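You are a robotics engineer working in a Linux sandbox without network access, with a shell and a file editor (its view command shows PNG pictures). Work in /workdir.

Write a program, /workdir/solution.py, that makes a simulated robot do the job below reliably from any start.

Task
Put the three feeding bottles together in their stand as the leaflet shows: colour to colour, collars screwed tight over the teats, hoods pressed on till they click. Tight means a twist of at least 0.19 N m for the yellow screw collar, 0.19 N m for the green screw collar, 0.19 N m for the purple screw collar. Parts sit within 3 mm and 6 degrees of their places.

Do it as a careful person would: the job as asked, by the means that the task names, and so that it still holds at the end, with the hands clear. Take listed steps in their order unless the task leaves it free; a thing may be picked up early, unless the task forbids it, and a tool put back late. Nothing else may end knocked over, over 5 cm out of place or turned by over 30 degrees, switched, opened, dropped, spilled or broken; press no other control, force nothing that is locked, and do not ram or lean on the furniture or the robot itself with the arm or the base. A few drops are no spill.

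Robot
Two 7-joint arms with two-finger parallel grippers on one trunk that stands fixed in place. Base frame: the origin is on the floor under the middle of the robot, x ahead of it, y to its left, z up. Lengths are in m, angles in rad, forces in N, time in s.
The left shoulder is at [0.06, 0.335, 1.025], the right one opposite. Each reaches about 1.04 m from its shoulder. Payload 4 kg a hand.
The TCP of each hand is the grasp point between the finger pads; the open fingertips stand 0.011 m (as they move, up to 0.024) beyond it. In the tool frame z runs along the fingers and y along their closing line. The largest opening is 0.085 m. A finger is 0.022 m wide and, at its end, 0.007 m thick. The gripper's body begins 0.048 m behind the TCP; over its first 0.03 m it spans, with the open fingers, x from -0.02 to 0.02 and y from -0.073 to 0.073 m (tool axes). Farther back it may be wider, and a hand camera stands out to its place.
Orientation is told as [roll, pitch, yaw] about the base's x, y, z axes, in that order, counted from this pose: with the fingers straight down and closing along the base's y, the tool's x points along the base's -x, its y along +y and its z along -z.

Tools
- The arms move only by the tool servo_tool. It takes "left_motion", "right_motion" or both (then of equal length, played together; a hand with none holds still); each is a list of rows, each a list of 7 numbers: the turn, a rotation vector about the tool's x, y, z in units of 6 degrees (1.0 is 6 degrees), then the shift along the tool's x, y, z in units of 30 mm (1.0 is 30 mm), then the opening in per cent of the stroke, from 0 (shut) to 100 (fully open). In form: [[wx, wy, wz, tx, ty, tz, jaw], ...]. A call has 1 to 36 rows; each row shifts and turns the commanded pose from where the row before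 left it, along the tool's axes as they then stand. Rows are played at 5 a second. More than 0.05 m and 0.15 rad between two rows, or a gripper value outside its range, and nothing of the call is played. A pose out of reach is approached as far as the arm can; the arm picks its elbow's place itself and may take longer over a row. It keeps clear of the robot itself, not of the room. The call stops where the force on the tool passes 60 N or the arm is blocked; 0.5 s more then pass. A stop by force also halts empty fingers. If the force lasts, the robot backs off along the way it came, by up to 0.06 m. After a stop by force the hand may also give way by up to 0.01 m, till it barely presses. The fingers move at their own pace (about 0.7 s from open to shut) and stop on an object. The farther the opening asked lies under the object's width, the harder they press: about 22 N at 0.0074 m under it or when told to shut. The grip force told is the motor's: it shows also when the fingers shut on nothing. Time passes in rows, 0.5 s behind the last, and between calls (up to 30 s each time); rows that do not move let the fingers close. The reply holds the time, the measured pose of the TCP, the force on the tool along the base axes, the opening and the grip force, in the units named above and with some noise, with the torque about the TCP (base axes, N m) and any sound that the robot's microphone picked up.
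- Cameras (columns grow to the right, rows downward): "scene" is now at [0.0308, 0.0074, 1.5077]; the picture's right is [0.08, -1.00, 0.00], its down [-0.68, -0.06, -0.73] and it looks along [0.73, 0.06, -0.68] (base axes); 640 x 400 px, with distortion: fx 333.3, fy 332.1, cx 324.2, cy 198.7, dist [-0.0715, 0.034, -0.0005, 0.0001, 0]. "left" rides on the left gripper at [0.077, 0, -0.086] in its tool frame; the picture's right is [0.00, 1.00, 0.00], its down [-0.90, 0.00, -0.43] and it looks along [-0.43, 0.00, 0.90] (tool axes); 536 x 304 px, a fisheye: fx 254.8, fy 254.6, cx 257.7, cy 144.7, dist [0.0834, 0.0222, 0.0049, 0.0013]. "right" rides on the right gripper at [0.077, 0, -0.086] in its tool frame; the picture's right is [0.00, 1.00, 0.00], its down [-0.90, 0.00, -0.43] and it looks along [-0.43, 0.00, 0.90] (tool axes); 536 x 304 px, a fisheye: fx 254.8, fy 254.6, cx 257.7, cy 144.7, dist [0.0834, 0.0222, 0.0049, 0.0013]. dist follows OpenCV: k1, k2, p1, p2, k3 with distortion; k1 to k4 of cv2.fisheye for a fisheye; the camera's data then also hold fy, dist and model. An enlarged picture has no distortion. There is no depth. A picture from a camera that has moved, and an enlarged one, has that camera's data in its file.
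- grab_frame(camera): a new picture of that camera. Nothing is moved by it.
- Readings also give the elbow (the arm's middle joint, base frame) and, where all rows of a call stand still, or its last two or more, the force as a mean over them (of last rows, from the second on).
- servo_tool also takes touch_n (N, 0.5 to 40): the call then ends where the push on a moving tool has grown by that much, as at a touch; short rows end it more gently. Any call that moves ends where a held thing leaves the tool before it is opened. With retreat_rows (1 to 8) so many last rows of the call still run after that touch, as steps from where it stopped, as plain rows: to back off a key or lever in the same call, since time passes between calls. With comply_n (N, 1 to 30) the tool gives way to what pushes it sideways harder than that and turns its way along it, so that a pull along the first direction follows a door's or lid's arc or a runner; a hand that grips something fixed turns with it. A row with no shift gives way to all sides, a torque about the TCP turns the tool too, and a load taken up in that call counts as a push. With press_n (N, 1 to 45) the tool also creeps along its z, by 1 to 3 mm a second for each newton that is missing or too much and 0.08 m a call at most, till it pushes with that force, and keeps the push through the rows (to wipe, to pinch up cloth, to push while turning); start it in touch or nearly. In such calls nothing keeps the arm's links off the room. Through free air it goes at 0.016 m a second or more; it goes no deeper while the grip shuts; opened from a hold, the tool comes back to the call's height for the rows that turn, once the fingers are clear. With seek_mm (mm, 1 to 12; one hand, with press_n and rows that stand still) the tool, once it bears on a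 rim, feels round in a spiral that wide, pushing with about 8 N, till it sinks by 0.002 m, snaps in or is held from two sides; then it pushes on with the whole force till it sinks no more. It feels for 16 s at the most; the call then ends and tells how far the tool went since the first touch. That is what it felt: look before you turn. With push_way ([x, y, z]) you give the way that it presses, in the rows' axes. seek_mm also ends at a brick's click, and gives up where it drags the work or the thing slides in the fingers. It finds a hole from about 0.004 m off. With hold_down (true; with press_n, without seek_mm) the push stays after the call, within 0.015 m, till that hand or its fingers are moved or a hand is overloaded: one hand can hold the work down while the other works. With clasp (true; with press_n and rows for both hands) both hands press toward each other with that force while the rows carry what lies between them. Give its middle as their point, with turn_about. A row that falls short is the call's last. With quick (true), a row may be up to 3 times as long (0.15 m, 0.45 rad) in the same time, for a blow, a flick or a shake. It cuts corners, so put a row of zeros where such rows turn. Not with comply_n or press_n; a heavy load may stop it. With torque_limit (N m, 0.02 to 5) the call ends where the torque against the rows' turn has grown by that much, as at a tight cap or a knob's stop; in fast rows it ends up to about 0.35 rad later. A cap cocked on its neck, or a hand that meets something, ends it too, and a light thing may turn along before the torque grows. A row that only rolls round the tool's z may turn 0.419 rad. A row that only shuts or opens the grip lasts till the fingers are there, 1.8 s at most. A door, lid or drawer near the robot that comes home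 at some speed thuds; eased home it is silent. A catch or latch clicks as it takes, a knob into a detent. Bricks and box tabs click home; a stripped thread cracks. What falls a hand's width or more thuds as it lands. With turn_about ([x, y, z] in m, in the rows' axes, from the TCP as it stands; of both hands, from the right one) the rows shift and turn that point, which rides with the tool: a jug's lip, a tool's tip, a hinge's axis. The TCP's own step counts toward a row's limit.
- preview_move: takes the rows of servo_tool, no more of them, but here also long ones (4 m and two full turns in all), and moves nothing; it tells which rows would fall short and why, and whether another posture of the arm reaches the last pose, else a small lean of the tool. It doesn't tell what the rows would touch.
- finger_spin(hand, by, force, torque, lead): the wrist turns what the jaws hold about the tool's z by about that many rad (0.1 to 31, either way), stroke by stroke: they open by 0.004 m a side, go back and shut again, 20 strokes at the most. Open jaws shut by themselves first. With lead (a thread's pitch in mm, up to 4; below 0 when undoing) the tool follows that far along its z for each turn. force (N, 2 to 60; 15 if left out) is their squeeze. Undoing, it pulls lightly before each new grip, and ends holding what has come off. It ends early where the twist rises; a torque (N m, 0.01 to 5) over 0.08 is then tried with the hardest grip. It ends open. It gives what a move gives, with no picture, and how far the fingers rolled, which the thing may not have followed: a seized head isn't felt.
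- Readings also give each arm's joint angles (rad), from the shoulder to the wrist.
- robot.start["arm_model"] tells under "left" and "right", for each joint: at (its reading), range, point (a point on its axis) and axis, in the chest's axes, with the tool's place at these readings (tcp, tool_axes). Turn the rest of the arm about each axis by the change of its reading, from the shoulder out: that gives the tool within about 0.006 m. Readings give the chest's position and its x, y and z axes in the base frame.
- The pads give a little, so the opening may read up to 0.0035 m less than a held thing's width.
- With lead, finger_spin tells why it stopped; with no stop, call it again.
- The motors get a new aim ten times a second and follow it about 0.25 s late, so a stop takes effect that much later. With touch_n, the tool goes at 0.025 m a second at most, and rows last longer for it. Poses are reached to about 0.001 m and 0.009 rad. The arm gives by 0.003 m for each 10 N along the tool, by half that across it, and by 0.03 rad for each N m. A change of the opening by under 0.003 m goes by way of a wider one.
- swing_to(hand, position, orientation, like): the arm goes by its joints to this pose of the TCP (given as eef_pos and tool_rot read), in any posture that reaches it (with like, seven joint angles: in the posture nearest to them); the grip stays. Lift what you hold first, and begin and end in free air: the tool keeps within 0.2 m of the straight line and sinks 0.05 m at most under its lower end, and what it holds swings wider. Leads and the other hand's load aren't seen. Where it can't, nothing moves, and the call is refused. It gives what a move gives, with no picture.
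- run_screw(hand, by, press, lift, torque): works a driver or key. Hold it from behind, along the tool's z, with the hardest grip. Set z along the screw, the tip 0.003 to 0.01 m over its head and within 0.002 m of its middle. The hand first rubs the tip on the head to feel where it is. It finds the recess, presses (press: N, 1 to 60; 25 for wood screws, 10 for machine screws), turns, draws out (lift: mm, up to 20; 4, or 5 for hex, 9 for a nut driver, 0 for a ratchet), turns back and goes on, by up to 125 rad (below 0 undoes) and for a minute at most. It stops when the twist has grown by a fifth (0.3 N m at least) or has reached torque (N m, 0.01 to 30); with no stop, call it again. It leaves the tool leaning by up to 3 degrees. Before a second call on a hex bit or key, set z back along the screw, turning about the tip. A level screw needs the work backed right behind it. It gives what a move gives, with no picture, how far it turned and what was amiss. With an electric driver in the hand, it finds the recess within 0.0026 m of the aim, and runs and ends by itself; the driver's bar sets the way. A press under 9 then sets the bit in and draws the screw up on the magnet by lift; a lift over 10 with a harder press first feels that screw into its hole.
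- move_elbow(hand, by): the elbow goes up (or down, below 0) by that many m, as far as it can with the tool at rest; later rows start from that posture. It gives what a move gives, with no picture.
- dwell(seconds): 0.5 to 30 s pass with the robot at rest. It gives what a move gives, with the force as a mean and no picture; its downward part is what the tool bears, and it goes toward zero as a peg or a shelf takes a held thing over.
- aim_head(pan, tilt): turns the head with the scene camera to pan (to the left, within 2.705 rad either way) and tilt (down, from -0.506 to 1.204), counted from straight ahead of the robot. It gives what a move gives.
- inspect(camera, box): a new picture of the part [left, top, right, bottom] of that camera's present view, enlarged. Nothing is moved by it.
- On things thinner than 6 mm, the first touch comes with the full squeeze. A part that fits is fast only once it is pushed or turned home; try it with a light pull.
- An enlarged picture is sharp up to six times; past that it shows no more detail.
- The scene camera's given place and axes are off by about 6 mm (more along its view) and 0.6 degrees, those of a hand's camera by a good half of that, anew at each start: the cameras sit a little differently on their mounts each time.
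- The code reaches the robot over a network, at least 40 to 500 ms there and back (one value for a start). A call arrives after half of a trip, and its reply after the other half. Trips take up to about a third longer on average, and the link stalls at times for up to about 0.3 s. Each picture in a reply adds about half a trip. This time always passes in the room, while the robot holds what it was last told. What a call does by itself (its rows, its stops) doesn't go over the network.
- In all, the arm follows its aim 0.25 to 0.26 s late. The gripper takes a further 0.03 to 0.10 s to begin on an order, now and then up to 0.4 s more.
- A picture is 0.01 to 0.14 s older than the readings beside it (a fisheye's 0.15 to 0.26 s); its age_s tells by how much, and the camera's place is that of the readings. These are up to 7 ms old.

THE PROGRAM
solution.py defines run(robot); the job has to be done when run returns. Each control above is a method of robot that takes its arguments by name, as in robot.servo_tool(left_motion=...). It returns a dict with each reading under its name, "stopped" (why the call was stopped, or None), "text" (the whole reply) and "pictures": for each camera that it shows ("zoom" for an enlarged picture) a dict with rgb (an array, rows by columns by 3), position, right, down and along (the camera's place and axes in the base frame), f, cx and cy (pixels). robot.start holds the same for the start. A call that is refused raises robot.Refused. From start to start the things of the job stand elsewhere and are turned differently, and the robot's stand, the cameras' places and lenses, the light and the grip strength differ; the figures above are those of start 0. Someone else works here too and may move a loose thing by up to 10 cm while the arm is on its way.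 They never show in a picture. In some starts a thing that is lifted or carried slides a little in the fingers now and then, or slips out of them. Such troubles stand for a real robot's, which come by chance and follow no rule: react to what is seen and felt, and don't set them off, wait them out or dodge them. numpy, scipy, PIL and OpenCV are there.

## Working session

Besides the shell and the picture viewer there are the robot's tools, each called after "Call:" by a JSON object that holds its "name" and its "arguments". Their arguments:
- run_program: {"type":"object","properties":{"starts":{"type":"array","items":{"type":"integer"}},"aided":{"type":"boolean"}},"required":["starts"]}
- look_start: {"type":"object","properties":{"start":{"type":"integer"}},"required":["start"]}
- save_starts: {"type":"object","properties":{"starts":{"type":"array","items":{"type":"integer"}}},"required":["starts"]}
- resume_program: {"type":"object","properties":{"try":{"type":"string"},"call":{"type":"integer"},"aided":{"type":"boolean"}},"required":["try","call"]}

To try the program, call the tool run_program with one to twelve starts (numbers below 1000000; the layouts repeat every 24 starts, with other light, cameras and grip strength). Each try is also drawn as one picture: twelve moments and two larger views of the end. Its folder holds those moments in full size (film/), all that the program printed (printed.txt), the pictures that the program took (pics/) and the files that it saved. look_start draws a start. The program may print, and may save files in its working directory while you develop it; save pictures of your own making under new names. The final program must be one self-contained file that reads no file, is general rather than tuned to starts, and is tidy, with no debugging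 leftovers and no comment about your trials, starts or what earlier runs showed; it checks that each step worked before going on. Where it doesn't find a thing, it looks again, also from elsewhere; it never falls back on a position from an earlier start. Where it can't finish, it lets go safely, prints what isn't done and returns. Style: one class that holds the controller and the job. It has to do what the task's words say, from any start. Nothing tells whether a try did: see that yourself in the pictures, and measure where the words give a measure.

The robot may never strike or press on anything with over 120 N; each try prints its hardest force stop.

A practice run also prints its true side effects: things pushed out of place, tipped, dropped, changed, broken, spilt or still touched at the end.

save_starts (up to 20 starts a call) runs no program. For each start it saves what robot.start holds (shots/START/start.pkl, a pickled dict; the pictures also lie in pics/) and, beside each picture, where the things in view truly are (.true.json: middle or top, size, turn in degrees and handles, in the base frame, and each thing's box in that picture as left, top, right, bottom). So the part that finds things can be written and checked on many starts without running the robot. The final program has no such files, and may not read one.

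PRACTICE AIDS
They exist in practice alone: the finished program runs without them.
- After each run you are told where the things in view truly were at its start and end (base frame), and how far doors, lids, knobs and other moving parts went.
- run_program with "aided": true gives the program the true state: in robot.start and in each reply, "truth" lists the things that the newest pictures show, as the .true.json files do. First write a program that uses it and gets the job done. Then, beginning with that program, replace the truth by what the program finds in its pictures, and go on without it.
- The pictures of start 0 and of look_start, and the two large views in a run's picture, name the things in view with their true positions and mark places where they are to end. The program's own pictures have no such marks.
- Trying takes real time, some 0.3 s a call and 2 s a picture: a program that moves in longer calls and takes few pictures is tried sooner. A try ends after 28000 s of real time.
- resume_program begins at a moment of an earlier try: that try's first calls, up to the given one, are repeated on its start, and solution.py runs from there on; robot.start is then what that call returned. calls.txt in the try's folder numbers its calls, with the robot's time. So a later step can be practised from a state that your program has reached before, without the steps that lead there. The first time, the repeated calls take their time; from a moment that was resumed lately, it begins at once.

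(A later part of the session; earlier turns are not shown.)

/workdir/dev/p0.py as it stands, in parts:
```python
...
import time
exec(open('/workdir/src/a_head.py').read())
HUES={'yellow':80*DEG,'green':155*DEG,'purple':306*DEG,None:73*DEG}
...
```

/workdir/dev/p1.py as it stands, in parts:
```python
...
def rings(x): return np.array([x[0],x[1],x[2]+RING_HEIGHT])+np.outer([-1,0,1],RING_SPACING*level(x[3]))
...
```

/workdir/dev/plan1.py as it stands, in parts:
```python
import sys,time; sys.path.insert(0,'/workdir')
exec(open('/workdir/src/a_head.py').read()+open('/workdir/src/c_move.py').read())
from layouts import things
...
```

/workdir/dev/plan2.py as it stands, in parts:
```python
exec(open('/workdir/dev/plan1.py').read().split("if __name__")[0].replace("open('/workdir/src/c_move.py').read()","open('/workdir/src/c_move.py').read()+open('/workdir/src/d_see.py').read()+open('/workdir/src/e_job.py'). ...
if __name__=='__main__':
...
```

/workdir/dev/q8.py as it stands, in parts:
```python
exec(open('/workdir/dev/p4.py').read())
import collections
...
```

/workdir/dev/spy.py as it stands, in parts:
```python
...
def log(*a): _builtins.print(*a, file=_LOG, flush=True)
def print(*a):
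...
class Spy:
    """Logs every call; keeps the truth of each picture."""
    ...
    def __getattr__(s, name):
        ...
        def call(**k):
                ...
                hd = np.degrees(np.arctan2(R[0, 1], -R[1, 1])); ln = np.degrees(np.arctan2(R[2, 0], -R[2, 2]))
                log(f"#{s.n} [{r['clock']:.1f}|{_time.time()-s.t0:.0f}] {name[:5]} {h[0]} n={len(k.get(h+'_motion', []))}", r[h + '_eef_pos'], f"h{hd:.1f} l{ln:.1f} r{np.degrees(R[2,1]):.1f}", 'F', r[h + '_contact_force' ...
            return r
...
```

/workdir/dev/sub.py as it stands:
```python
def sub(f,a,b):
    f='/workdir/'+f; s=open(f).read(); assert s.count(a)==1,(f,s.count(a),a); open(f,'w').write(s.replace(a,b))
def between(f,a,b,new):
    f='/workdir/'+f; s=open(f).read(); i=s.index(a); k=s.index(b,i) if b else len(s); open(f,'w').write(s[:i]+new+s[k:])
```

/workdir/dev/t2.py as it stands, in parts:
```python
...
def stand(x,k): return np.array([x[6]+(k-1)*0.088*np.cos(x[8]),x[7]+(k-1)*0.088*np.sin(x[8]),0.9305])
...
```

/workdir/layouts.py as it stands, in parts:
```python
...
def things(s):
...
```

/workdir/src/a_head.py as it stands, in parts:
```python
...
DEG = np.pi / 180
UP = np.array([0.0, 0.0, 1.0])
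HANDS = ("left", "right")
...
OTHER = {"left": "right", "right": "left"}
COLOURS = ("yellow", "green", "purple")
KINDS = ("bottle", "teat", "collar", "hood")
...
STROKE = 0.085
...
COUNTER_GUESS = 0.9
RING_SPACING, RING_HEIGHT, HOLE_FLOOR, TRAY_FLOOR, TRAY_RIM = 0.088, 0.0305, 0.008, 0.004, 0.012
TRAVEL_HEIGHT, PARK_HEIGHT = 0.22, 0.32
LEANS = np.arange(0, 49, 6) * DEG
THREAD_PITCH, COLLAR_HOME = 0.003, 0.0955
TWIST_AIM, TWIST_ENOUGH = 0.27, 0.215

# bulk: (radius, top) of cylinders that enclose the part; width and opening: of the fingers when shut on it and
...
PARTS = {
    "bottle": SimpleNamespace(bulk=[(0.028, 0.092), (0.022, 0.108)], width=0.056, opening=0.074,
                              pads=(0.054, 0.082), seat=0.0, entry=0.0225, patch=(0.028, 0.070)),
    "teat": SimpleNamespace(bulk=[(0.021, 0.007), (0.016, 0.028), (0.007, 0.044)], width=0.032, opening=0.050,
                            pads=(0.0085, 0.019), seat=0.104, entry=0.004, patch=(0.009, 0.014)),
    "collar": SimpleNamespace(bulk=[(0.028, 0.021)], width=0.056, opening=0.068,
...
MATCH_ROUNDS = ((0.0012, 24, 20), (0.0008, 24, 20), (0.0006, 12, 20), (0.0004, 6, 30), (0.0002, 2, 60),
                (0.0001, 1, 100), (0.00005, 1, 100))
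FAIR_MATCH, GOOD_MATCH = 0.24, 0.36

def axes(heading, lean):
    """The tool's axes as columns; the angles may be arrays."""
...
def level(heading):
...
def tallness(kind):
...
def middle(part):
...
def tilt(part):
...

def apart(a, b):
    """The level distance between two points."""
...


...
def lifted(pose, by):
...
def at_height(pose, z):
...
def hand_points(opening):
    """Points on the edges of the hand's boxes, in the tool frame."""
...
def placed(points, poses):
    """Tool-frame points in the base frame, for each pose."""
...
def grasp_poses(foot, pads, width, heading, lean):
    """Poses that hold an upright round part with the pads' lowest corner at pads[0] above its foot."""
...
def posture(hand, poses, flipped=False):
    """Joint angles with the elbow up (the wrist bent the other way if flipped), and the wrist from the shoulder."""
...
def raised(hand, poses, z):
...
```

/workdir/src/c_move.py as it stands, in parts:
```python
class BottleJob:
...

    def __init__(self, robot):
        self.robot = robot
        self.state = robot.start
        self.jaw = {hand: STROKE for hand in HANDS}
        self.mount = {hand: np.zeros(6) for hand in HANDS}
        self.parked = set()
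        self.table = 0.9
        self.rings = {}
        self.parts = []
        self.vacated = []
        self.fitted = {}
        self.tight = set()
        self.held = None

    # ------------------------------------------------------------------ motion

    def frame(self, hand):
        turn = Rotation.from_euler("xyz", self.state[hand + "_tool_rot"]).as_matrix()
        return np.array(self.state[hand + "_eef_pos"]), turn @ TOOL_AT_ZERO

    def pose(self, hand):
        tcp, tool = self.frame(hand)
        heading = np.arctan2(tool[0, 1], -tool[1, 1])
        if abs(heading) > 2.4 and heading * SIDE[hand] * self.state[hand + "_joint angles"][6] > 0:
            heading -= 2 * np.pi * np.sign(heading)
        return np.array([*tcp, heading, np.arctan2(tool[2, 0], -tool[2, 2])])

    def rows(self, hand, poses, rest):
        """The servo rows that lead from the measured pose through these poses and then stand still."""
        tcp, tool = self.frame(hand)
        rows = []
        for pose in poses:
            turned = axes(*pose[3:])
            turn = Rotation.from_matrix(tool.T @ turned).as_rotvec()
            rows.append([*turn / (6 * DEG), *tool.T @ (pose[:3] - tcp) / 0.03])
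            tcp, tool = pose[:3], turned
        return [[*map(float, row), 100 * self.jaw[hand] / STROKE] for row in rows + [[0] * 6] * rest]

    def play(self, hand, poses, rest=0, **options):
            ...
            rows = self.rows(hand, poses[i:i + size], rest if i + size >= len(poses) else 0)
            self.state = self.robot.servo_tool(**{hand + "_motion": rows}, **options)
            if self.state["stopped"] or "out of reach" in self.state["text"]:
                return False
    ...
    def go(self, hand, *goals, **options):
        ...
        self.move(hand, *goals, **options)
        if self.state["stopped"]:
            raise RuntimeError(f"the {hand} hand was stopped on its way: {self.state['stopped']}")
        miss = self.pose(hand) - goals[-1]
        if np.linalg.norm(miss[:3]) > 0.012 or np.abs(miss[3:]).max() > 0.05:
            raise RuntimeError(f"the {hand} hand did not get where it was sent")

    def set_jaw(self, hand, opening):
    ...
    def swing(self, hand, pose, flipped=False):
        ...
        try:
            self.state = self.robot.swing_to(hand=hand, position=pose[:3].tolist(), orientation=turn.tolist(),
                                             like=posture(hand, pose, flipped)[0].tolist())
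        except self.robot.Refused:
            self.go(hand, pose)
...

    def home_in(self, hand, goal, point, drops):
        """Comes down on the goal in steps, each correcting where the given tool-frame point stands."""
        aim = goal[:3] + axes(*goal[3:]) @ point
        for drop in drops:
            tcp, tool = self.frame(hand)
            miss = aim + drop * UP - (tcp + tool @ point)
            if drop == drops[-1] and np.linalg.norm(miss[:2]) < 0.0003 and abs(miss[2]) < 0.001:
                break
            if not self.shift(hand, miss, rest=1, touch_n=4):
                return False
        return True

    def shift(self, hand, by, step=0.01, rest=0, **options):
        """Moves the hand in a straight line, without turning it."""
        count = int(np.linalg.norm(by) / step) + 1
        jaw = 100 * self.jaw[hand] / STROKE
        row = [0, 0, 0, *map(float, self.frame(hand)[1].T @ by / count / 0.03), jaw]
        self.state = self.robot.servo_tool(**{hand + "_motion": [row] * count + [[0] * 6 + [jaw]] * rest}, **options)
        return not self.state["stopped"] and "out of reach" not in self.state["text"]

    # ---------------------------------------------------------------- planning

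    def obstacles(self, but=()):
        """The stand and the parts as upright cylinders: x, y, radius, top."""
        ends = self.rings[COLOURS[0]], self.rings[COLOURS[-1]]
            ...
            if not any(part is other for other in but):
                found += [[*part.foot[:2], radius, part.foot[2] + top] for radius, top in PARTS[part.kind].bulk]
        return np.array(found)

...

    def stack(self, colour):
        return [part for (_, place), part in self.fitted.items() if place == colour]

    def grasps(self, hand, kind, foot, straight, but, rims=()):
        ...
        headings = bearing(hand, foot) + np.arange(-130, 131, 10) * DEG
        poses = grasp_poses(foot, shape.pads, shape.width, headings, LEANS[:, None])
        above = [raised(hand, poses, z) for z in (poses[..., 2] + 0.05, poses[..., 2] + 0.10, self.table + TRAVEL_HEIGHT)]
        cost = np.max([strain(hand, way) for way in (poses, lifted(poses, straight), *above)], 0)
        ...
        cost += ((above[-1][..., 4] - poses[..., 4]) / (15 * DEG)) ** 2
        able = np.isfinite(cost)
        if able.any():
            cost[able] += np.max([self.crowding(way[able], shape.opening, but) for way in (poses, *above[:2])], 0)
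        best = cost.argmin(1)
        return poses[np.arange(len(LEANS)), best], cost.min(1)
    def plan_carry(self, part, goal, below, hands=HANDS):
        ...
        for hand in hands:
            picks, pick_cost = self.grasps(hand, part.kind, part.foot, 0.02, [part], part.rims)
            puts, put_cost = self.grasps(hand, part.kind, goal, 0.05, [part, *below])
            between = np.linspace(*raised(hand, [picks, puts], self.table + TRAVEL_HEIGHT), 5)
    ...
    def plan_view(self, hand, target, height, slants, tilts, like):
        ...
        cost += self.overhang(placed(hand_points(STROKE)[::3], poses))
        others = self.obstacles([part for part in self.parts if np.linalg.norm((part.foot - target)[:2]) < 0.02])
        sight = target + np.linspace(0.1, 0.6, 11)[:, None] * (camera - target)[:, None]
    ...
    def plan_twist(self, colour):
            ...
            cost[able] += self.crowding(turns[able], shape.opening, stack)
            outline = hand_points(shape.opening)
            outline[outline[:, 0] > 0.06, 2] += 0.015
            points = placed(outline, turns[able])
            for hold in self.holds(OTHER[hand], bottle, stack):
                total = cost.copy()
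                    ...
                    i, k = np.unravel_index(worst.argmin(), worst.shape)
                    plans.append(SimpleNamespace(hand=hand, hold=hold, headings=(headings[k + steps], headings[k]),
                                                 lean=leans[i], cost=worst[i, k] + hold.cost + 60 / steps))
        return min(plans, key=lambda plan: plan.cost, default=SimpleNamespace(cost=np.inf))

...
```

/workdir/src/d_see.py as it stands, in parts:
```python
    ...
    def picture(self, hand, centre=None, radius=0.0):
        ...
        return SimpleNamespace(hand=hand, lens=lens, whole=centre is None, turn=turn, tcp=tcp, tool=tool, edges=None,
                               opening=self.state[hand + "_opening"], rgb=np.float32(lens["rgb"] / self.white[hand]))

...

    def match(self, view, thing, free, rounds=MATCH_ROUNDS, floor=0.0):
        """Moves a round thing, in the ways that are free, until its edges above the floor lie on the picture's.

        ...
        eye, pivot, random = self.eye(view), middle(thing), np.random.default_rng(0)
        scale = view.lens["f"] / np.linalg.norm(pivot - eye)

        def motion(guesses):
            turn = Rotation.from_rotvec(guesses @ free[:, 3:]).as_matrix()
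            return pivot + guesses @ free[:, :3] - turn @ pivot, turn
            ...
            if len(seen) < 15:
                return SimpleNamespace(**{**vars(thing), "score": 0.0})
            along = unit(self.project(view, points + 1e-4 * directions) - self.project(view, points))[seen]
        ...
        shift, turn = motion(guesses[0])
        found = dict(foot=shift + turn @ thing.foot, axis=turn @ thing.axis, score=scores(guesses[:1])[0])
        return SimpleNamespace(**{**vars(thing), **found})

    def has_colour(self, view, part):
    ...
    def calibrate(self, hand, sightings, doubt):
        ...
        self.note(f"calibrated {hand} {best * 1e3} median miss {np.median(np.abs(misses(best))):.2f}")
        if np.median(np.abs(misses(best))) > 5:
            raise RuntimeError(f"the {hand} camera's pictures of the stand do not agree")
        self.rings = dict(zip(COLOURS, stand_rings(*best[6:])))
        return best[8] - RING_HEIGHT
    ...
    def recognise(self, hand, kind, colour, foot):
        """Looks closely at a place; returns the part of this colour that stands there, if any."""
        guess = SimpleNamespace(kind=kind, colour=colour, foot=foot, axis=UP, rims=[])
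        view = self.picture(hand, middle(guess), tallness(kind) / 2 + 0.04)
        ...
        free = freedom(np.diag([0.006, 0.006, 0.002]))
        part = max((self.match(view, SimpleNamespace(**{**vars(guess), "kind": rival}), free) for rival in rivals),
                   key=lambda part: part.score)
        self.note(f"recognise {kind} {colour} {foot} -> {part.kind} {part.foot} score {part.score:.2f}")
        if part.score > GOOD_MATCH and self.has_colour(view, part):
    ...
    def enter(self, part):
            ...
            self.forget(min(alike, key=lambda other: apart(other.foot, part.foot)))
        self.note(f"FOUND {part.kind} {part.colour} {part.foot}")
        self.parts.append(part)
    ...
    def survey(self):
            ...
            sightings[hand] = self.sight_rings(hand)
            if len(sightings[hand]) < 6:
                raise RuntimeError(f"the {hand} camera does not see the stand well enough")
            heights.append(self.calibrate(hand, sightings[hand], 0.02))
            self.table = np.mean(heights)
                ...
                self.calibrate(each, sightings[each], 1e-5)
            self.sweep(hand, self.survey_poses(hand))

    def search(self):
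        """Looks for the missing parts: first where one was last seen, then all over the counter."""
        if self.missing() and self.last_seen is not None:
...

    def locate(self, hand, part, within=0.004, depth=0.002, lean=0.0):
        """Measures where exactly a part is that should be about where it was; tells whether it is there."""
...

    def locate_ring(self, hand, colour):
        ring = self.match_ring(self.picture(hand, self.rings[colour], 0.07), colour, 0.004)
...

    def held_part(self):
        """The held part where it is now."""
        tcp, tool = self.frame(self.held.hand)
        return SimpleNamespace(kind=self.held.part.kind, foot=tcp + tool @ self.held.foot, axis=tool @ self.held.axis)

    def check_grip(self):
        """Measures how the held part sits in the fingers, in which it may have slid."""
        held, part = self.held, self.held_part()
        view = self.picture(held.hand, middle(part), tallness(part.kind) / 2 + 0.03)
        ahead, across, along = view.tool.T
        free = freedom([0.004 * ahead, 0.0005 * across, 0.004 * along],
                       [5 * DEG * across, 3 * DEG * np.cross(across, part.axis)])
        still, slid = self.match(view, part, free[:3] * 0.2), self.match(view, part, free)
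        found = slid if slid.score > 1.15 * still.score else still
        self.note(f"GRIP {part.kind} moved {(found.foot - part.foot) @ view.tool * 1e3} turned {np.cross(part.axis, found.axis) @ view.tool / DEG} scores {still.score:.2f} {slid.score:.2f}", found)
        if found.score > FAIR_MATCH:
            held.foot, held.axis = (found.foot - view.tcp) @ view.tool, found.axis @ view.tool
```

```bash
cd /workdir && cat > /tmp/ed1.py <<'E'
import sys; sys.path.insert(0,'/workdir/dev')
from sub import *
f='src/c_move.py'
between(f,'    def __init__','    def frame(', '''    def __init__(self, robot):
        self.robot = robot
        self.state = robot.start
        self.jaw = {hand: STROKE for hand in HANDS}
        self.mount = {hand: np.zeros(6) for hand in HANDS}
        self.white = {hand: np.full(3, 200.0) for hand in HANDS}
        self.parked = set()
        self.table = COUNTER_GUESS
        self.rings = {}
        self.calibrated = False
        self.parts = []
        self.vacated = []
        self.last_seen = None
        self.fitted = {}
        self.tight = set()
        self.held = None
        self.clicked = False
        self.troubles = 0

    @staticmethod
    def require(condition, trouble):
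        if not condition:
            raise RuntimeError(trouble)

    # ------------------------------------------------------------------ motion

    def command(self, control, **arguments):
        """Gives a motion command, listens for a click and notices if the held part is lost."""
        self.state = control(**arguments)
        self.clicked |= "snap" in self.state["text"]
        held = self.held
        if held and ("left the tool" in (self.state["stopped"] or "")
                     or self.state[held.hand + "_opening"] < PARTS[held.part.kind].width / 4):
            held.part.foot, self.held = self.held_part().foot, None
            self.forget(held.part)
            raise RuntimeError(f"the {named(held.part)} slipped out of the fingers")

''')
sub(f,'''            self.state = self.robot.servo_tool(**{hand + "_motion": rows}, **options)
''','''            self.command(self.robot.servo_tool, **{hand + "_motion": rows}, **options)
''')
sub(f,'''        if self.state["stopped"]:
            raise RuntimeError(f"the {hand} hand was stopped on its way: {self.state['stopped']}")
        miss = self.pose(hand) - goals[-1]
        if np.linalg.norm(miss[:3]) > 0.012 or np.abs(miss[3:]).max() > 0.05:
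            raise RuntimeError(f"the {hand} hand did not get where it was sent")
''','''        self.require(not self.state["stopped"], f"the {hand} hand was stopped on its way")
        miss = self.pose(hand) - goals[-1]
        self.require(np.linalg.norm(miss[:3]) < 0.012 and np.abs(miss[3:]).max() < 0.05,
                     f"the {hand} hand did not get where it was sent")
''')
sub(f,'''            self.state = self.robot.swing_to(hand=hand, position=pose[:3].tolist(), orientation=turn.tolist(),
                                             like=posture(hand, pose, flipped)[0].tolist())
''','''            self.command(self.robot.swing_to, hand=hand, position=pose[:3].tolist(), orientation=turn.tolist(),
                         like=posture(hand, pose, flipped)[0].tolist())
''')
between(f,'    def home_in(','    # ---------------------------------------------------------------- planning','''    def home_in(self, hand, goal, point, drops):
        """Comes down on the goal in steps, each correcting where the given tool-frame point stands.

        The arm wanders a little with every move, so small sideways misses are averaged rather than chased.
        """
        aim = goal[:3] + axes(*goal[3:]) @ point
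        for count, drop in enumerate(drops):
            tcp, tool = self.frame(hand)
            miss = aim + drop * UP - (tcp + tool @ point)
            if np.linalg.norm(miss[:2]) < 0.0015:
                miss[:2] /= count + 2
            if np.linalg.norm(miss) > 0.0005 and not self.shift(hand, miss, rest=1, touch_n=4):
                return False
        return True

    def shift(self, hand, by, step=0.01, rest=0, **options):
        """Moves the hand in a straight line, without turning it; tells whether it got there unhindered."""
        count = int(np.linalg.norm(by) / step) + 1
        jaw = 100 * self.jaw[hand] / STROKE
        row = [0, 0, 0, *map(float, self.frame(hand)[1].T @ by / count / 0.03), jaw]
        self.command(self.robot.servo_tool, **{hand + "_motion": [row] * count + [[0] * 6 + [jaw]] * rest}, **options)
        return not self.state["stopped"] and "out of reach" not in self.state["text"]

''')
sub(f,'''                found += [[*part.foot[:2], radius, part.foot[2] + top] for radius, top in PARTS[part.kind].bulk]
''','''                found += cylinders(part)
''')
sub(f,'''        poses = grasp_poses(foot, shape.pads, shape.width, headings, LEANS[:, None])
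''','''        poses = grasp_poses(foot, shape.pads, shape.width, headings, LEANS[:, None])
''')
sub(f,'''            picks, pick_cost = self.grasps(hand, part.kind, part.foot, 0.02, [part], part.rims)
''','''            picks, pick_cost = self.grasps(hand, part.kind, part.foot, 0.02, self.parts_at(part.foot), part.rims)
''')
sub(f,'''    def stack(self, colour):
''','''    def parts_at(self, place):
        return [part for part in self.parts if apart(part.foot, place) < 0.02]

    def stack(self, colour):
''')
sub(f,'''self.obstacles([part for part in self.parts if np.linalg.norm((part.foot - target)[:2]) < 0.02])''','self.obstacles(self.parts_at(target))')
sub(f,'''            outline = hand_points(shape.opening)
            outline[outline[:, 0] > 0.06, 2] += 0.015
            points = placed(outline, turns[able])
''','''            points = hand_points(shape.opening)
            points[points[:, 0] > 0.06, 2] += 0.015
            points = placed(points, turns[able])
''')
f='src/a_head.py'
sub(f,'''def apart(a, b):''','''def named(part):
    return f"{part.colour} {part.kind}" if part.colour else part.kind


def cylinders(part):
    """Upright cylinders (x, y, radius, top) that enclose a part."""
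    bulk = PARTS[part.kind].bulk
    if tilt(part) < 15 * DEG:
        return [[*part.foot[:2], radius, part.foot[2] + top] for radius, top in bulk]
    centres = part.foot + np.outer([0.15, 0.5, 0.85], part.axis * tallness(part.kind))
    return [[x, y, bulk[0][0], z + bulk[0][0] * np.sin(tilt(part))] for x, y, z in centres]


def apart(a, b):''')
sub(f,'FAIR_MATCH, GOOD_MATCH = 0.24, 0.36','POOR_MATCH, FAIR_MATCH, GOOD_MATCH = 0.17, 0.25, 0.31\nMOST_TROUBLES = 16')
f='src/d_see.py'
between(f,'    def locate(self','    def locate_ring','''    def locate(self, hand, part, least=FAIR_MATCH):
        """Measures where exactly a part is that should be about where it was; tells whether it is there."""
        view = self.picture(hand, middle(part), tallness(part.kind) / 2 + 0.035)
        found = self.match(view, part, freedom(np.diag([0.004, 0.004, 0.0003 if part.level else 0.002])))
        if not part.level:
            found = self.settle(view, found)
        self.note(f"LOCATE {named(part)} moved {(found.foot - part.foot) * 1e3} tilt {tilt(found) / DEG:.1f} level {found.level} score {found.score:.2f}", found)
        if found.score > least:
            part.foot[:], part.axis = [*found.foot[:2], part.foot[2] if part.level else found.foot[2]], found.axis
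            part.level = found.level
        return found.score > least

    def settle(self, view, part):
        """The part standing on the counter or on a tray's floor, whichever fits the picture, or else as it is."""
        trials = [self.match(view, altered(part, foot=at_height(part.foot, self.table + floor), axis=UP, level=True),
                             freedom(np.diag([0.002, 0.002, 0])[:2]), MATCH_ROUNDS[2:]) for floor in (0, TRAY_FLOOR)]
        best = max(trials, key=lambda trial: trial.score)
        self.note(f"settle z {part.foot[2] - self.table:.4f} scores {part.score:.2f} {trials[0].score:.2f} {trials[1].score:.2f}")
        return best if best.score > 0.85 * part.score else part

    def is_seated(self, hand, part, seat):
        """Whether the picture shows the part upright on its seat; notes where it is in any case."""
        view = self.picture(hand, middle(part), tallness(part.kind) / 2 + 0.035)
        upright = altered(part, foot=at_height(part.foot, seat[2]), axis=UP)
        seated = self.match(view, upright, freedom(np.diag([0.003, 0.003, 0.0004])))
        askew = self.match(view, upright, freedom(np.diag([0.003, 0.003, 0.003]), 5 * DEG * np.eye(3)[:2]))
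        wrong = askew.score > 1.2 * seated.score and (askew.foot[2] > seat[2] + 0.0018 or tilt(askew) > 4 * DEG)
        found = askew if wrong else seated
        self.note(f"SEATED {named(part)} {not wrong} off {(seated.foot - seat) * 1e3} score {seated.score:.2f}; askew {(askew.foot - seat) * 1e3} tilt {tilt(askew) / DEG:.1f} score {askew.score:.2f}", found)
        if found.score > POOR_MATCH:
            part.foot, part.axis, part.level = found.foot if wrong else at_height(found.foot, seat[2]), found.axis, not wrong
        return not wrong and found.score > FAIR_MATCH and apart(found.foot, seat) < 0.005

''')
between(f,'    def held_part',None,'''    def held_part(self):
        """The held part where it is now."""
        tcp, tool = self.frame(self.held.hand)
        return altered(self.held.part, foot=tcp + tool @ self.held.foot, axis=tool @ self.held.axis)

    def check_grip(self):
        """Looks whether the held part has slid in the fingers, and notes how it sits now if it has."""
        held, part = self.held, self.held_part()
        view = self.picture(held.hand, middle(part), tallness(part.kind) / 2 + 0.03)
        ahead, across, along = view.tool.T
        free = freedom([0.004 * ahead, 0.0005 * across, 0.004 * along],
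                       [5 * DEG * across, 3 * DEG * np.cross(across, part.axis)])
        still, slid = self.match(view, part, 0.1 * free[:3], MATCH_ROUNDS[3:]), self.match(view, part, free)
        found = slid if slid.score > 1.15 * still.score else still
        moved = found is slid or np.linalg.norm(still.foot - part.foot) > 0.0012
        self.note(f"GRIP {part.kind} {'SLID ' * int(moved)}still {(still.foot - part.foot) @ view.tool * 1e3} {still.score:.2f} slid {(slid.foot - part.foot) @ view.tool * 1e3} turned {np.cross(part.axis, slid.axis) @ view.tool / DEG} {slid.score:.2f}", found if moved and found.score > FAIR_MATCH else part)
        if moved and found.score > FAIR_MATCH:
            held.foot, held.axis = (found.foot - view.tcp) @ view.tool, found.axis @ view.tool
''')
sub(f,'def match(self, view, thing, free, rounds=MATCH_ROUNDS, floor=0.0):','def match(self, view, thing, free, rounds=MATCH_ROUNDS):')
sub(f,'''until its edges above the floor lie on the picture's.''','''until its edges lie on the picture's.''')
sub(f,'''        scale = view.lens["f"] / np.linalg.norm(pivot - eye)
''','''        scale = view.lens["f"] / np.linalg.norm(pivot - eye)
        in_ring = thing.kind == "bottle" and any(apart(thing.foot, ring) < 0.015 for ring in self.rings.values())
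        floor = self.table + RING_HEIGHT if in_ring else 0.0
''')
sub(f,'return SimpleNamespace(**{**vars(thing), "score": 0.0})','return altered(thing, score=0.0)')
sub(f,'''        found = dict(foot=shift + turn @ thing.foot, axis=turn @ thing.axis, score=scores(guesses[:1])[0])
        return SimpleNamespace(**{**vars(thing), **found})
''','''        return altered(thing, foot=shift + turn @ thing.foot, axis=turn @ thing.axis, score=scores(guesses[:1])[0])
''')
sub(f,'axis=UP, rims=[])','axis=UP, level=False, rims=[])')
sub(f,'''        part = max((self.match(view, SimpleNamespace(**{**vars(guess), "kind": rival}), free) for rival in rivals),
                   key=lambda part: part.score)
''','''        part = max((self.match(view, altered(guess, kind=rival), free) for rival in rivals), key=lambda part: part.score)
''')
sub(f,'''        if np.median(np.abs(misses(best))) > 5:
            raise RuntimeError(f"the {hand} camera's pictures of the stand do not agree")
''','''        self.require(np.median(np.abs(misses(best))) < 5, f"the {hand} camera's pictures of the stand do not agree")
''')
sub(f,'''            if len(sightings[hand]) < 6:
                raise RuntimeError(f"the {hand} camera does not see the stand well enough")
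''','''            self.require(len(sightings[hand]) >= 6, f"the {hand} camera does not see the stand well enough")
''')
sub(f,'''            self.sweep(hand, self.survey_poses(hand))

''','''            self.sweep(hand, self.survey_poses(hand))
        self.calibrated = True

''')
sub(f,'''self.note(f"FOUND {part.kind} {part.colour} {part.foot}")''','''self.note(f"FOUND {named(part)} score {part.score:.2f}", part)''')
f='src/a_head.py'
sub(f,'''def named(part):''','''def altered(thing, **changes):
    return SimpleNamespace(**{**vars(thing), **changes})


def named(part):''')
E
python3 /tmp/ed1.py
cat > src/e_job.py <<'E'

    # ---------------------------------------------------------------- handling

    def observe(self, hand, target, like, slants=(0, 26)):
        """Takes the hand to where its camera has a good view of the target, past anything that it holds."""
        view, _ = self.plan_view(hand, target, TRAVEL_HEIGHT, slants, (5, 10) if self.held else (8, 32), like)
        self.travel(hand, view, rest=3)

    def lower(self, hand, pose, rest=0):
        """Comes down on the pose from above, stopping at any touch; tells whether it got there."""
        here = self.pose(hand)
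        way = [step for step in self.climb(hand, pose)[::-1] if step[2] < here[2] + 0.005]
        if np.abs(here - (way + [pose])[0]).max() > 0.01 and here[2] > self.table + TRAVEL_HEIGHT - 0.01:
            self.go(hand, way.pop(0) if way else pose)
        return self.move(hand, *way, pose, step=0.02, rest=rest, touch_n=4)

    def withdraw(self, hand, straight=0.03):
        """Takes the hand up from among the things, at first without turning it."""
        if self.pose(hand)[2] < self.table + TRAVEL_HEIGHT - straight:
            self.shift(hand, straight * UP)
        if self.climb(hand, self.pose(hand)):
            self.go(hand, *self.climb(hand, self.pose(hand)), step=0.025)

    def expect(self, hand, part):
        """Makes sure that a loose part is still where it was; if it is not, its place is unknown from now on."""
        if not self.locate(hand, part, GOOD_MATCH if part.level else FAIR_MATCH):
            self.forget(part)
            raise RuntimeError(f"the {named(part)} is no longer where it was")

    def pick(self, hand, part, like, goal, below):
        """Takes a loose part so that it can be put down at the goal; returns the pose for that."""
        shape = PARTS[part.kind]
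        self.jaw[hand], part.level = shape.opening, False
        self.observe(hand, middle(part), like, (22, 34) if part.kind == "bottle" else (0, 26))
        self.expect(hand, part)
        plan, seen = self.plan_carry(part, goal, below, [hand]), part.foot.copy()
        self.require(np.isfinite(plan.cost), f"the {hand} hand cannot get at the {named(part)}")
        arrived = self.lower(hand, lifted(plan.pick, tallness(part.kind) - shape.pads[0] + 0.012), rest=2)
        self.expect(hand, part)
        self.require(apart(part.foot, seen) < 0.005, f"the {named(part)} has moved")
        pose = plan.pick + np.r_[part.foot - seen, 0, 0]
        arrived = arrived and self.home_in(hand, pose, np.zeros(3), (0.011, 0))
        if not arrived or self.state[hand + "_contact_force"][2] > 2.5:
            side = np.sign(self.state[hand + "_torque"][:2] @ level(pose[3])[:2])
            part.rims.append((pose[3] + side * np.pi / 2, shape.opening / 2 + 0.002, 12))
            raise RuntimeError(f"a finger came down on something beside the {named(part)}")
        self.require(abs(self.set_jaw(hand, 0) - shape.width + 0.001) < 0.004, f"the fingers missed the {named(part)}")
        tcp, tool = self.frame(hand)
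        self.held = SimpleNamespace(hand=hand, part=part, foot=(part.foot - tcp) @ tool * [1, 0, 1], axis=UP @ tool)
        self.check_grip()
        if part.level:
            self.vacated.append(part.foot.copy())
        self.withdraw(hand, 0.02)
        return plan.put

    def holding_pose(self, goal, heading):
        """The pose in which the held part stands upright with its foot at the goal."""
        lean = np.arctan2(self.held.axis[0], -self.held.axis[2])
        return np.array([*goal - axes(heading, lean) @ self.held.foot, heading, lean])

    def insert(self, goal, heading, offsets):
        """Lowers the held part onto its seat, trying at each offset until it does not catch; tells whether it is on."""
        hand, kind = self.held.hand, self.held.part.kind
        entry, self.clicked = PARTS[kind].entry, False
        for offset in offsets:
            self.check_grip()
            self.require(abs(self.held.axis[1]) < np.sin(4.5 * DEG), f"the {kind} has slid askew in the fingers")
            pose = self.holding_pose(goal + offset, heading)
            if abs(self.pose(hand)[4] - pose[4]) > 1.5 * DEG:
                self.go(hand, lifted(pose, entry + 0.014))
            if self.home_in(hand, pose, self.held.foot, (entry + 0.008, entry + 0.003)):
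                self.shift(hand, -(entry + 0.006) * UP, step=0.0015, touch_n=3)
                self.note(f"INSERT {kind} gap {(self.held_part().foot - goal) * 1e3} force {self.state[hand + '_contact_force']}")
                if self.press_home(hand, goal) if kind == "hood" else self.is_down(goal):
                    return True
            self.shift(hand, (goal[2] + entry + 0.016 - self.held_part().foot[2]) * UP, rest=2)
        return False

    def is_down(self, goal):
        """Whether the held part is at its seat's height, and not just pushed up in the fingers."""
        if self.held_part().foot[2] > goal[2] + 0.002:
            return False
        self.check_grip()
        return self.held_part().foot[2] < goal[2] + 0.0025

    def press_home(self, hand, goal):
        """Presses the held hood down until it clicks; tells whether it did."""
        for _ in range(6):
            if self.clicked or self.held_part().foot[2] < goal[2] - 0.003 or self.state[hand + "_contact_force"][2] > 25:
                break
            self.shift(hand, -0.002 * UP, rest=1)
        return self.clicked

    def let_go(self):
        hand, part = self.held.hand, self.held.part
        part.foot, part.axis, part.rims, self.held = self.held_part().foot, UP, [], None
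        self.set_jaw(hand, PARTS[part.kind].opening)
        self.withdraw(hand)

    def free_places(self, part):
        """The places that parts were taken from and that have room for this one."""
        others = self.obstacles([part])
        return [place for place in self.vacated if self.clearance(place[None] + 0.005 * UP, others) > 0.03]

    def put_down(self):
        """Stands the held part on the free place that is easiest to get at."""
        hand, part = self.held.hand, self.held.part
        self.check_grip()
        nearest, options = np.abs(LEANS - self.holding_pose(part.foot, 0.0)[4]).argmin(), []
        for place in self.free_places(part) or [part.foot]:
            poses, costs = self.grasps(hand, part.kind, place, 0.02, [part])
            options.append((min(costs[nearest], 1e3) + apart(place, self.pose(hand)[:3]), place, poses[nearest, 3]))
        _, place, heading = min(options, key=lambda option: option[0])
        pose = self.holding_pose(place + 0.012 * UP, heading)
        self.travel(hand, raised(hand, pose, self.table + TRAVEL_HEIGHT))
        if self.lower(hand, pose):
            self.shift(hand, -0.022 * UP, step=0.0015, touch_n=3)
        self.let_go()

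    def seat(self, kind, colour):
        """Where the foot of that part belongs."""
        centre = self.stack(colour)[-1].foot if self.stack(colour) else self.rings[colour]
        return np.array([*centre[:2], self.table + HOLE_FLOOR + PARTS[kind].seat])

    def locate_seat(self, hand, colour, like):
        """Measures the ring of that colour, or the topmost part in it; looks again from elsewhere if need be."""
        for turn in (0, 1, -1, 0):
            top = self.stack(colour)[-1] if self.stack(colour) else None
            self.observe(hand, middle(top) if top else self.rings[colour], like + [0, 0, 0, turn, 0],
                         (22, 34) if top and top.kind == "bottle" else (0, 26))
            if self.locate(hand, top) if top else self.locate_ring(hand, colour):
                return
            if turn == -1:
                self.find_stand(hand)
        if top and top.kind != "hood" and colour not in self.tight:
            self.forget(top)
        raise RuntimeError(f"the {colour} place in the stand does not look as it should")

    def fit(self, part, colour, plan):
        """Takes a loose part to its place in the stand."""
        hand, kind = plan.hand, part.kind
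        put = self.pick(hand, part, plan.pick, self.seat(kind, colour), self.stack(colour))
        around = 0.0012 * level(np.array([0, 3, 1, 4, 2, 5]) * np.pi / 3)
        for offsets in (np.zeros((3, 3)), [0 * UP, *around]):
            self.locate_seat(hand, colour, put)
            self.check_grip()
            goal = self.seat(kind, colour)
            if self.lower(hand, self.holding_pose(goal + (PARTS[kind].entry + 0.02) * UP, put[3]), rest=2):
                if self.insert(goal, put[3], offsets):
                    break
            self.withdraw(hand)
        else:
            raise RuntimeError(f"the {named(part)} does not go onto its place")
        self.let_go()
        for turn in (0, 1):
            self.observe(hand, middle(part), put + [0, 0, 0, turn, 0], (22, 34) if kind == "bottle" else (12, 30))
            if self.is_seated(hand, part, goal) or kind == "hood":
                self.fitted[kind, colour], part.level = part, True
                return
        raise RuntimeError(f"the {named(part)} does not sit right")

    def set_aside(self, part):
        """Moves a loose part to a place left free by another one, if there is one that it can be taken to."""
        plans = [(self.plan_carry(part, place, []), place) for place in self.free_places(part)]
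        plan, place = min(plans, key=lambda pair: pair[0].cost, default=(None, None))
        if plan and np.isfinite(plan.cost):
            self.pick(plan.hand, part, plan.pick, place, [])
            self.vacated = [place for place in self.vacated if apart(place, part.foot) > 0.02]
            self.put_down()

    # -------------------------------------------------------------- tightening

    def take_hold(self, hand, hold, bottle):
        """Comes down beside the bottle and grips it from the side, so that it cannot turn in the stand."""
        planned = bottle.foot.copy()
        self.require(self.move(hand, hold.back, step=0.02, rest=3, touch_n=4), "something is in the holding hand's way")
        self.locate(hand, bottle, POOR_MATCH)
        self.require(apart(bottle.foot, planned) < 0.008, f"the {named(bottle)} has moved")
        pose = hold.pose + np.r_[bottle.foot - planned, 0, 0]
        self.require(self.move(hand, pose, step=0.02, touch_n=3) and self.home_in(hand, pose, np.zeros(3), (0,))
                     and abs(self.set_jaw(hand, 0) - PARTS["bottle"].width) < 0.005,
                     f"the fingers missed the {named(bottle)}")

    def give_up_hold(self, hand, hold):
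        self.set_jaw(hand, PARTS["bottle"].opening)
        back = at_height(hold.back, max(hold.back[2], self.pose(hand)[2]))
        self.go(hand, back, at_height(back, self.table + PARK_HEIGHT - 0.04), step=0.03)
        self.go(hand, self.level_hub(hand))
        self.swing(hand, self.hub(hand))
        self.park(hand)

    def twist(self, hand, centre):
        """The torque about the upright through the centre with which the hand was last resisted."""
        lever = self.frame(hand)[0] - centre
        return self.state[hand + "_torque"][2] + np.cross(lever, self.state[hand + "_contact_force"])[2]

    def screw(self, hand, plan, collar):
        """Turns the collar in strokes, and in small steps once it resists, until it is tight."""
        shape, (first, last) = PARTS["collar"], plan.headings
        foot = np.array([*collar.foot[:2], self.table + HOLE_FLOOR + COLLAR_HOME])

        def gripping(heading):
            sunk = THREAD_PITCH * (first - heading) / (2 * np.pi)
            return grasp_poses(foot - np.multiply.outer(sunk, UP), (0.0, 0.013), shape.width, heading, plan.lean)

        def back_to(end):
            self.set_jaw(hand, shape.opening)
            start = self.pose(hand)[3]
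            self.play(hand, gripping(np.linspace(start, end, int(abs(end - start) / 0.13) + 2)[1:]))

        self.require(self.lower(hand, lifted(gripping(plan.entry), 0.008)), "something is in the turning hand's way")
        down, twists = (-UP @ axes(first, plan.lean)).tolist(), []
        for count in range(int(3 * 2 * np.pi / (first - last))):
            back_to(first)
            self.home_in(hand, gripping(first), np.zeros(3), (0,))
            self.require(abs(self.set_jaw(hand, 0) - shape.width) < 0.005, f"the fingers missed the {named(collar)}")
            press = dict(press_n=5, push_way=down) if count * (first - last) < 1.5 * np.pi else {}
            self.play(hand, gripping(np.linspace(first, last, int((first - last) / 0.13) + 2)[1:]), torque_limit=0.15, **press)
            resisted = self.state["stopped"] or self.twist(hand, foot) > 0.12
            while resisted and self.pose(hand)[3] > last - 5 * DEG:
                self.play(hand, [gripping(self.pose(hand)[3] - 3 * DEG)], rest=2)
                twists.append(self.twist(hand, foot))
                self.note(f"stroke {count} twist {twists[-1]:.2f}")
                if any(len(twists) >= steps and np.median(twists[-steps:]) > least for steps, least in TIGHT_TWISTS):
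                    collar.foot[2] = foot[2]
                    return back_to(plan.entry)
        raise RuntimeError(f"the {named(collar)} does not get tight")

    def tighten(self, colour):
        """Screws a collar tight with one hand while the other holds its bottle."""
        collar, plan = self.fitted["collar", colour], self.plan_twist(colour)
        self.require(np.isfinite(plan.cost), f"the hands cannot both get at the {colour} bottle")
        hand, holder = plan.hand, OTHER[plan.hand]
        self.note(f"TIGHTEN {colour} {hand} cost {plan.cost:.1f} headings {np.degrees(plan.headings)} entry {plan.entry / DEG:.0f} lean {plan.lean / DEG:.0f}")
        for each in HANDS:
            self.park(each)
        self.jaw[hand], self.jaw[holder] = PARTS["collar"].opening, PARTS["bottle"].opening
        self.go(holder, self.hub(holder))
        self.swing(holder, self.level_hub(holder), flipped=True)
        try:
            self.go(holder, at_height(plan.hold.back, self.table + PARK_HEIGHT - 0.04), lifted(plan.hold.back, 0.09))
            self.take_hold(holder, plan.hold, self.fitted["bottle", colour])
            over = grasp_poses(collar.foot, (0.0, 0.013), PARTS["collar"].width, plan.entry, plan.lean)
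            self.go(hand, self.hub(hand), raised(hand, over, self.table + TRAVEL_HEIGHT), rest=3)
            self.require(self.locate(hand, collar), f"the {named(collar)} is not to be seen on its bottle")
            self.screw(hand, plan, collar)
            self.tight.add(colour)
        finally:
            self.clear(hand)
            self.park(hand)
            self.give_up_hold(holder, plan.hold)

    # --------------------------------------------------------------------- job

    def loose(self, kinds=KINDS):
        return [part for part in self.parts
                if part.kind in kinds and not any(part is other for other in self.fitted.values())]

    def choose(self, kind):
        """The next part of this kind, its colour and its plan: the farthest one that is easy, else the easiest."""
        options = []
        for part in sorted(self.loose([kind]), key=lambda part: -part.foot[0]):
            for colour in COLOURS:
                if (kind, colour) not in self.fitted and part.colour in (colour, None):
                    options.append((part, colour, self.plan_carry(part, self.seat(kind, colour), self.stack(colour))))
            if any(plan.cost < 8 for _, _, plan in options):
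                break
        self.require(options, f"a {kind} is nowhere to be seen")
        return min(options, key=lambda option: option[2].cost)

    def walled_in(self, part):
        """Whether the part will be hard to take once the parts before it stand in the stand."""
        if min(apart(part.foot, ring) for ring in self.rings.values()) > 0.16:
            return False
        earlier = KINDS[:KINDS.index(part.kind)]
        present = self.parts
        self.parts = self.loose(KINDS[KINDS.index(part.kind):]) + [
            SimpleNamespace(kind=kind, foot=self.seat(kind, colour), axis=UP) for kind in earlier for colour in COLOURS]
        cost = min(self.grasps(hand, part.kind, part.foot, 0.02, [part])[1].min() for hand in HANDS)
        self.parts = present
        return cost > 10

    def assemble(self, kind):
        """Fits one part of this kind."""
        if kind == "bottle" and self.fitted:
            for part in filter(self.walled_in, self.loose(KINDS[1:])):
                self.set_aside(part)
        part, colour, plan = self.choose(kind)
        self.note(f"FIT {colour} {kind} {plan.hand} cost {plan.cost:.1f} pick {plan.pick} put {plan.put}")
        self.require(np.isfinite(plan.cost), f"no hand can get at the {named(part)}")
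        self.fit(part, colour, plan)

    def to_do(self):
        """The steps that are left, in their order, each with its colour."""
        done = {*self.fitted, *(("tightening", colour) for colour in self.tight)}
        return [step for step in product((*KINDS[:3], "tightening", KINDS[3]), COLOURS) if step not in done]

    def get_ready(self):
        """Lifts both hands and turns their cameras to the front."""
        for hand in HANDS:
            start, hub = self.pose(hand), self.hub(hand)
            up = at_height(start, max(start[2], self.table + PARK_HEIGHT))
            self.go(hand, up, np.r_[hub[:2], up[2:]], at_height(hub, up[2]))

    def clear(self, hand):
        """Leaves the hand empty, open and above the things."""
        if self.held and self.held.hand == hand:
            self.withdraw(hand)
            self.put_down()
        elif hand not in self.parked:
            if self.jaw[hand] == 0:
                self.set_jaw(hand, min(self.state[hand + "_opening"] + 0.012, STROKE))
            self.withdraw(hand)

    def advance(self):
        """Does the next step, after putting right what a failed one has left behind."""
        for hand in HANDS:
            self.clear(hand)
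        if not self.calibrated:
            self.get_ready()
            self.survey()
        if self.missing():
            self.search()
        step, colour = self.to_do()[0]
        if step == "tightening":
            self.tighten(colour)
        else:
            self.assemble(step)

    def attempt(self, action):
        """Tells whether the action went through without trouble."""
        try:
            action()
        except (RuntimeError, self.robot.Refused) as trouble:
            self.troubles += 1
            print(f"Trouble: {trouble}.")
            return False
        return True

    def retire(self):
        for hand in HANDS:
            self.clear(hand)
        for hand in HANDS:
            self.park(hand)

    def run(self):
        while self.to_do() and self.troubles < MOST_TROUBLES:
            self.attempt(self.advance)
        any(self.attempt(self.retire) for _ in range(3))
        left = ", ".join(f"{colour} {step}" for step, colour in self.to_do())
        print(f"Not done: {left}." if left else "All three bottles are together: collars tight, hoods clicked on.")
E
cat > src/f_tail.py <<'E'


def run(robot):
    BottleJob(robot).run()
E
cat > /tmp/ed2.py <<'E'
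import sys; sys.path.insert(0,'/workdir/dev')
from sub import *
sub('src/a_head.py','TWIST_AIM, TWIST_ENOUGH = 0.27, 0.215\n','''# A collar counts as tight once the twist has been over one of these values for so many small steps.
TIGHT_TWISTS = ((3, 0.275), (9, 0.225))
''')
sub('src/c_move.py','''                    plans.append(SimpleNamespace(hand=hand, hold=hold, headings=(headings[k + steps], headings[k]),
                                                 lean=leans[i], cost=worst[i, k] + hold.cost + 60 / steps))
''','''                    entry = k + np.argmin((total[i] + overhead[i])[k:k + steps + 1])
                    plans.append(SimpleNamespace(hand=hand, hold=hold, headings=(headings[k + steps], headings[k]),
                                                 entry=headings[entry], lean=leans[i],
                                                 cost=worst[i, k] + hold.cost + 60 / steps))
''')
sub('src/c_move.py','''            able = np.isfinite(cost)
            if not able.any():
                continue
''','''            overhead = np.minimum(strain(hand, at_height(turns, self.table + TRAVEL_HEIGHT)), 1e3)
            able = np.isfinite(cost)
            if not able.any():
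                continue
''')
E
python3 /tmp/ed2.py
cat > dev/real.py <<'E'

HALF = {'bottle': .054, 'teat': .0221, 'collar': .0105, 'hood': .023}
def kind_of(n): return 'teat' if 'wide teat' in n else 'collar' if 'screw collar' in n else 'hood' if 'bottle hood' in n else 'bottle' if 'feeding bottle' in n and n.split()[0] in COLOURS else None
class Noted(BottleJob):
    def note(self, text, found=None):
        if found is not None and self.robot.truth:
            ts = [t for t in self.robot.truth if kind_of(t['name']) == found.kind and (found.kind == 'teat' or t['name'].split()[0] == found.colour)]
            t = min(ts, key=lambda t: np.linalg.norm(t['centre'] - middle(found)), default=None)
            text += ' | no truth' if t is None else f" | ERR {((found.foot + found.axis * HALF[found.kind] - t['centre']) * 1e3).round(1)} tilt {t.get('tilt')}"
        if found is not None:
            self.robot.tf.write(_json.dumps({'n': -self.robot.n, 'tag': dict(what=text.split()[0], kind=found.kind, colour=found.colour, foot=found.foot, axis=found.axis, mount=self.mount, white=self.white, table=self.table, rings=self.rings)}, default=lambda o: np.asarray(o).tolist()) + '\n'); self.robot.tf.flush()
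        log('NOTE', re.sub(r'(\d\.\d)\d{2,3}(?=[ \]])', r'\1', text) if text.split()[0] in ('LOCATE', 'GRIP', 'SEATED', 'INSERT', 'RING') else text)
import re
def run(robot):
    job = Noted(Spy(robot))
    try: MAIN(job)
    except Exception: print(_tb.format_exc()[-900:])
    print('clock', job.state['clock'], 'troubles', job.troubles)
def MAIN(job): job.run()
E
cat > dev/survey.py <<'E'
def MAIN(job):
    job.get_ready(); job.survey()
    print('after survey missing', job.missing(), 'table', job.table)
    if job.missing(): job.search(); print('after search missing', job.missing())
E
cat > build.sh <<'E'
#!/bin/bash
cd /workdir
S="src/a_head.py src/c_move.py src/d_see.py src/e_job.py"
case $1 in
final) cat $S src/f_tail.py | grep -v '^ *self\.note(' > solution.py;;
dev) cat $S dev/spy.py dev/real.py $2 > solution.py;;
esac
python3 -m py_compile solution.py && wc -l solution.py
E
./build.sh dev dev/survey.py; python3 -m pyflakes solution.py 2>&1 | head
```

```text
1418 solution.py
python3.13: No module named pyflakes
```

Call:
{"name": "run_program", "arguments": {"starts": [4,18], "aided": true}}

```text
start 4: the program ran to its end; ended at 90 s after 49 calls; force stops 0; side effects: none; picture: runs/022_start4/film.png
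truly, at the start (base frame, m): bottle stand middle [0.66, 0.04, 0.915], turned -90.0 degrees; yellow feeding bottle middle [0.763, 0.01, 0.954], turned -174.0 degrees; wide teat middle [0.69, 0.256, 0.926], turned 38.0 degrees; green feeding bottle middle [0.546, -0.012, 0.954], turned 28.0 degrees; wide teat middle [0.763, 0.135, 0.922], turned -101.0 degrees; purple feeding bottle middle [0.626, 0.359, 0.958], turned -103.0 degrees; wide teat middle [0.572, 0.114, 0.922], turned -75.0 degrees; yellow screw collar middle [0.61, -0.331, 0.914], turned -88.0 degrees; yellow bottle hood middle [0.776, -0.107, 0.923], turned 67.0 degrees; green screw collar middle [0.604, -0.159, 0.914], turned -88.0 degrees; green bottle hood middle [0.695, -0.242, 0.927], turned -88.0 degrees; purple screw collar middle [0.607, -0.245, 0.914], turned -88.0 degrees; purple bottle hood middle [0.698, -0.328, 0.927], turned -88.0 degrees; collar tray middle [0.651, -0.244, 0.906], turned -88.0 degrees
truly, at the end (base frame, m): bottle stand middle [0.66, 0.04, 0.915], turned -90.0 degrees; yellow feeding bottle middle [0.763, 0.01, 0.954], turned -174.0 degrees; wide teat middle [0.69, 0.256, 0.926], turned 38.0 degrees; green feeding bottle middle [0.546, -0.012, 0.954], turned 28.0 degrees; wide teat middle [0.763, 0.135, 0.922], turned -101.0 degrees; purple feeding bottle middle [0.626, 0.359, 0.958], turned -103.0 degrees; wide teat middle [0.572, 0.114, 0.922], turned -75.0 degrees; yellow screw collar middle [0.61, -0.331, 0.914], turned -88.0 degrees; yellow bottle hood middle [0.776, -0.107, 0.923], turned 67.0 degrees; green screw collar middle [0.604, -0.159, 0.914], turned -88.0 degrees; green bottle hood middle [0.695, -0.242, 0.927], turned -88.0 degrees; purple screw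 collar middle [0.607, -0.245, 0.914], turned -88.0 degrees; purple bottle hood middle [0.698, -0.328, 0.927], turned -88.0 degrees; bottle tray middle [0.648, 0.351, 0.906], turned -87.0 degrees; clear feeding bottle middle [0.845, 0.26, 0.975], turned -90.0 degrees
truly, parts that move: formula water dispenser amount dial turns from 0 (shut) to 110 (open) degrees: 0 at the start, 0 to 0 on the way, 0 at the end; probe thermometer power button slides from 0 (shut) to 2 (open) mm: -0 at the start, -0 to -0 on the way, -0 at the end
after survey missing [] table 0.9000780465411373
clock 88.8 troubles 0

start 18: the program ran to its end; ended at 134 s after 62 calls; force stops 0; side effects: none; picture: runs/022_start18/film.png
truly, at the start (base frame, m): bottle stand middle [0.558, 0.196, 0.915], turned -93.0 degrees; yellow feeding bottle middle [0.602, 0.485, 0.958], turned -111.0 degrees; wide teat middle [0.479, 0.713, 0.922], turned -81.0 degrees; green feeding bottle middle [0.459, 0.192, 0.954], turned -87.0 degrees; wide teat middle [0.653, 0.231, 0.922], turned -63.0 degrees; purple feeding bottle middle [0.604, 0.571, 0.958], turned -71.0 degrees; wide teat middle [0.665, 0.157, 0.922], turned 48.0 degrees; yellow screw collar middle [0.543, -0.197, 0.914], turned -157.0 degrees; yellow bottle hood middle [0.602, -0.016, 0.927], turned -90.0 degrees; green screw collar middle [0.504, -0.009, 0.914], turned -8.0 degrees; green bottle hood middle [0.602, -0.102, 0.927], turned -90.0 degrees; purple screw collar middle [0.514, -0.102, 0.914], turned -90.0 degrees; purple bottle hood middle [0.684, 0.053, 0.923], turned -1.0 degrees; collar tray middle [0.558, -0.102, 0.906], turned -90.0 degrees; squeezed orange peel middle [0.735, -0.05, 0.913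], turned -90.0 degrees; orange half middle [0.68, -0.338, 0.922], turned -90.0 degrees
truly, at the end (base frame, m): bottle stand middle [0.558, 0.196, 0.915], turned -93.0 degrees; yellow feeding bottle middle [0.602, 0.485, 0.958], turned -111.0 degrees; wide teat middle [0.479, 0.713, 0.922], turned -81.0 degrees; green feeding bottle middle [0.459, 0.192, 0.954], turned -87.0 degrees; wide teat middle [0.653, 0.231, 0.922], turned -63.0 degrees; purple feeding bottle middle [0.604, 0.571, 0.958], turned -71.0 degrees; wide teat middle [0.665, 0.157, 0.922], turned 48.0 degrees; yellow screw collar middle [0.543, -0.197, 0.914], turned -157.0 degrees; yellow bottle hood middle [0.602, -0.016, 0.927], turned -90.0 degrees; green screw collar middle [0.504, -0.009, 0.914], turned -8.0 degrees; green bottle hood middle [0.602, -0.102, 0.927], turned -90.0 degrees; purple screw collar middle [0.514, -0.102, 0.914], turned -90.0 degrees; purple bottle hood middle [0.684, 0.053, 0.923], turned -1.0 degrees; bottle tray middle [0.558, 0.485, 0.906], turned -91.0 degrees; clear feeding bottle middle [0.745, 0.41, 0.975], turned -90.0 degrees; probe thermometer power button middle [0.727, 0.278, 0.917], slid to -0.0 (shut 0.0, open 0.002)
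truly, parts that move: formula water dispenser amount dial turns from 0 (shut) to 110 (open) degrees: 0 at the start, 0 to 0 on the way, 0 at the end; probe thermometer power button slides from 0 (shut) to 2 (open) mm: -0 at the start, -0 to -0 on the way, -0 at the end; formula water dispenser start button slides from 0 (shut) to 3 (open) mm: -0 at the start, -0 to -0 on the way, -0 at the end
after survey missing [('bottle', 'green')] table 0.9002210705259235
after search missing []
clock 132.4 troubles 0
```

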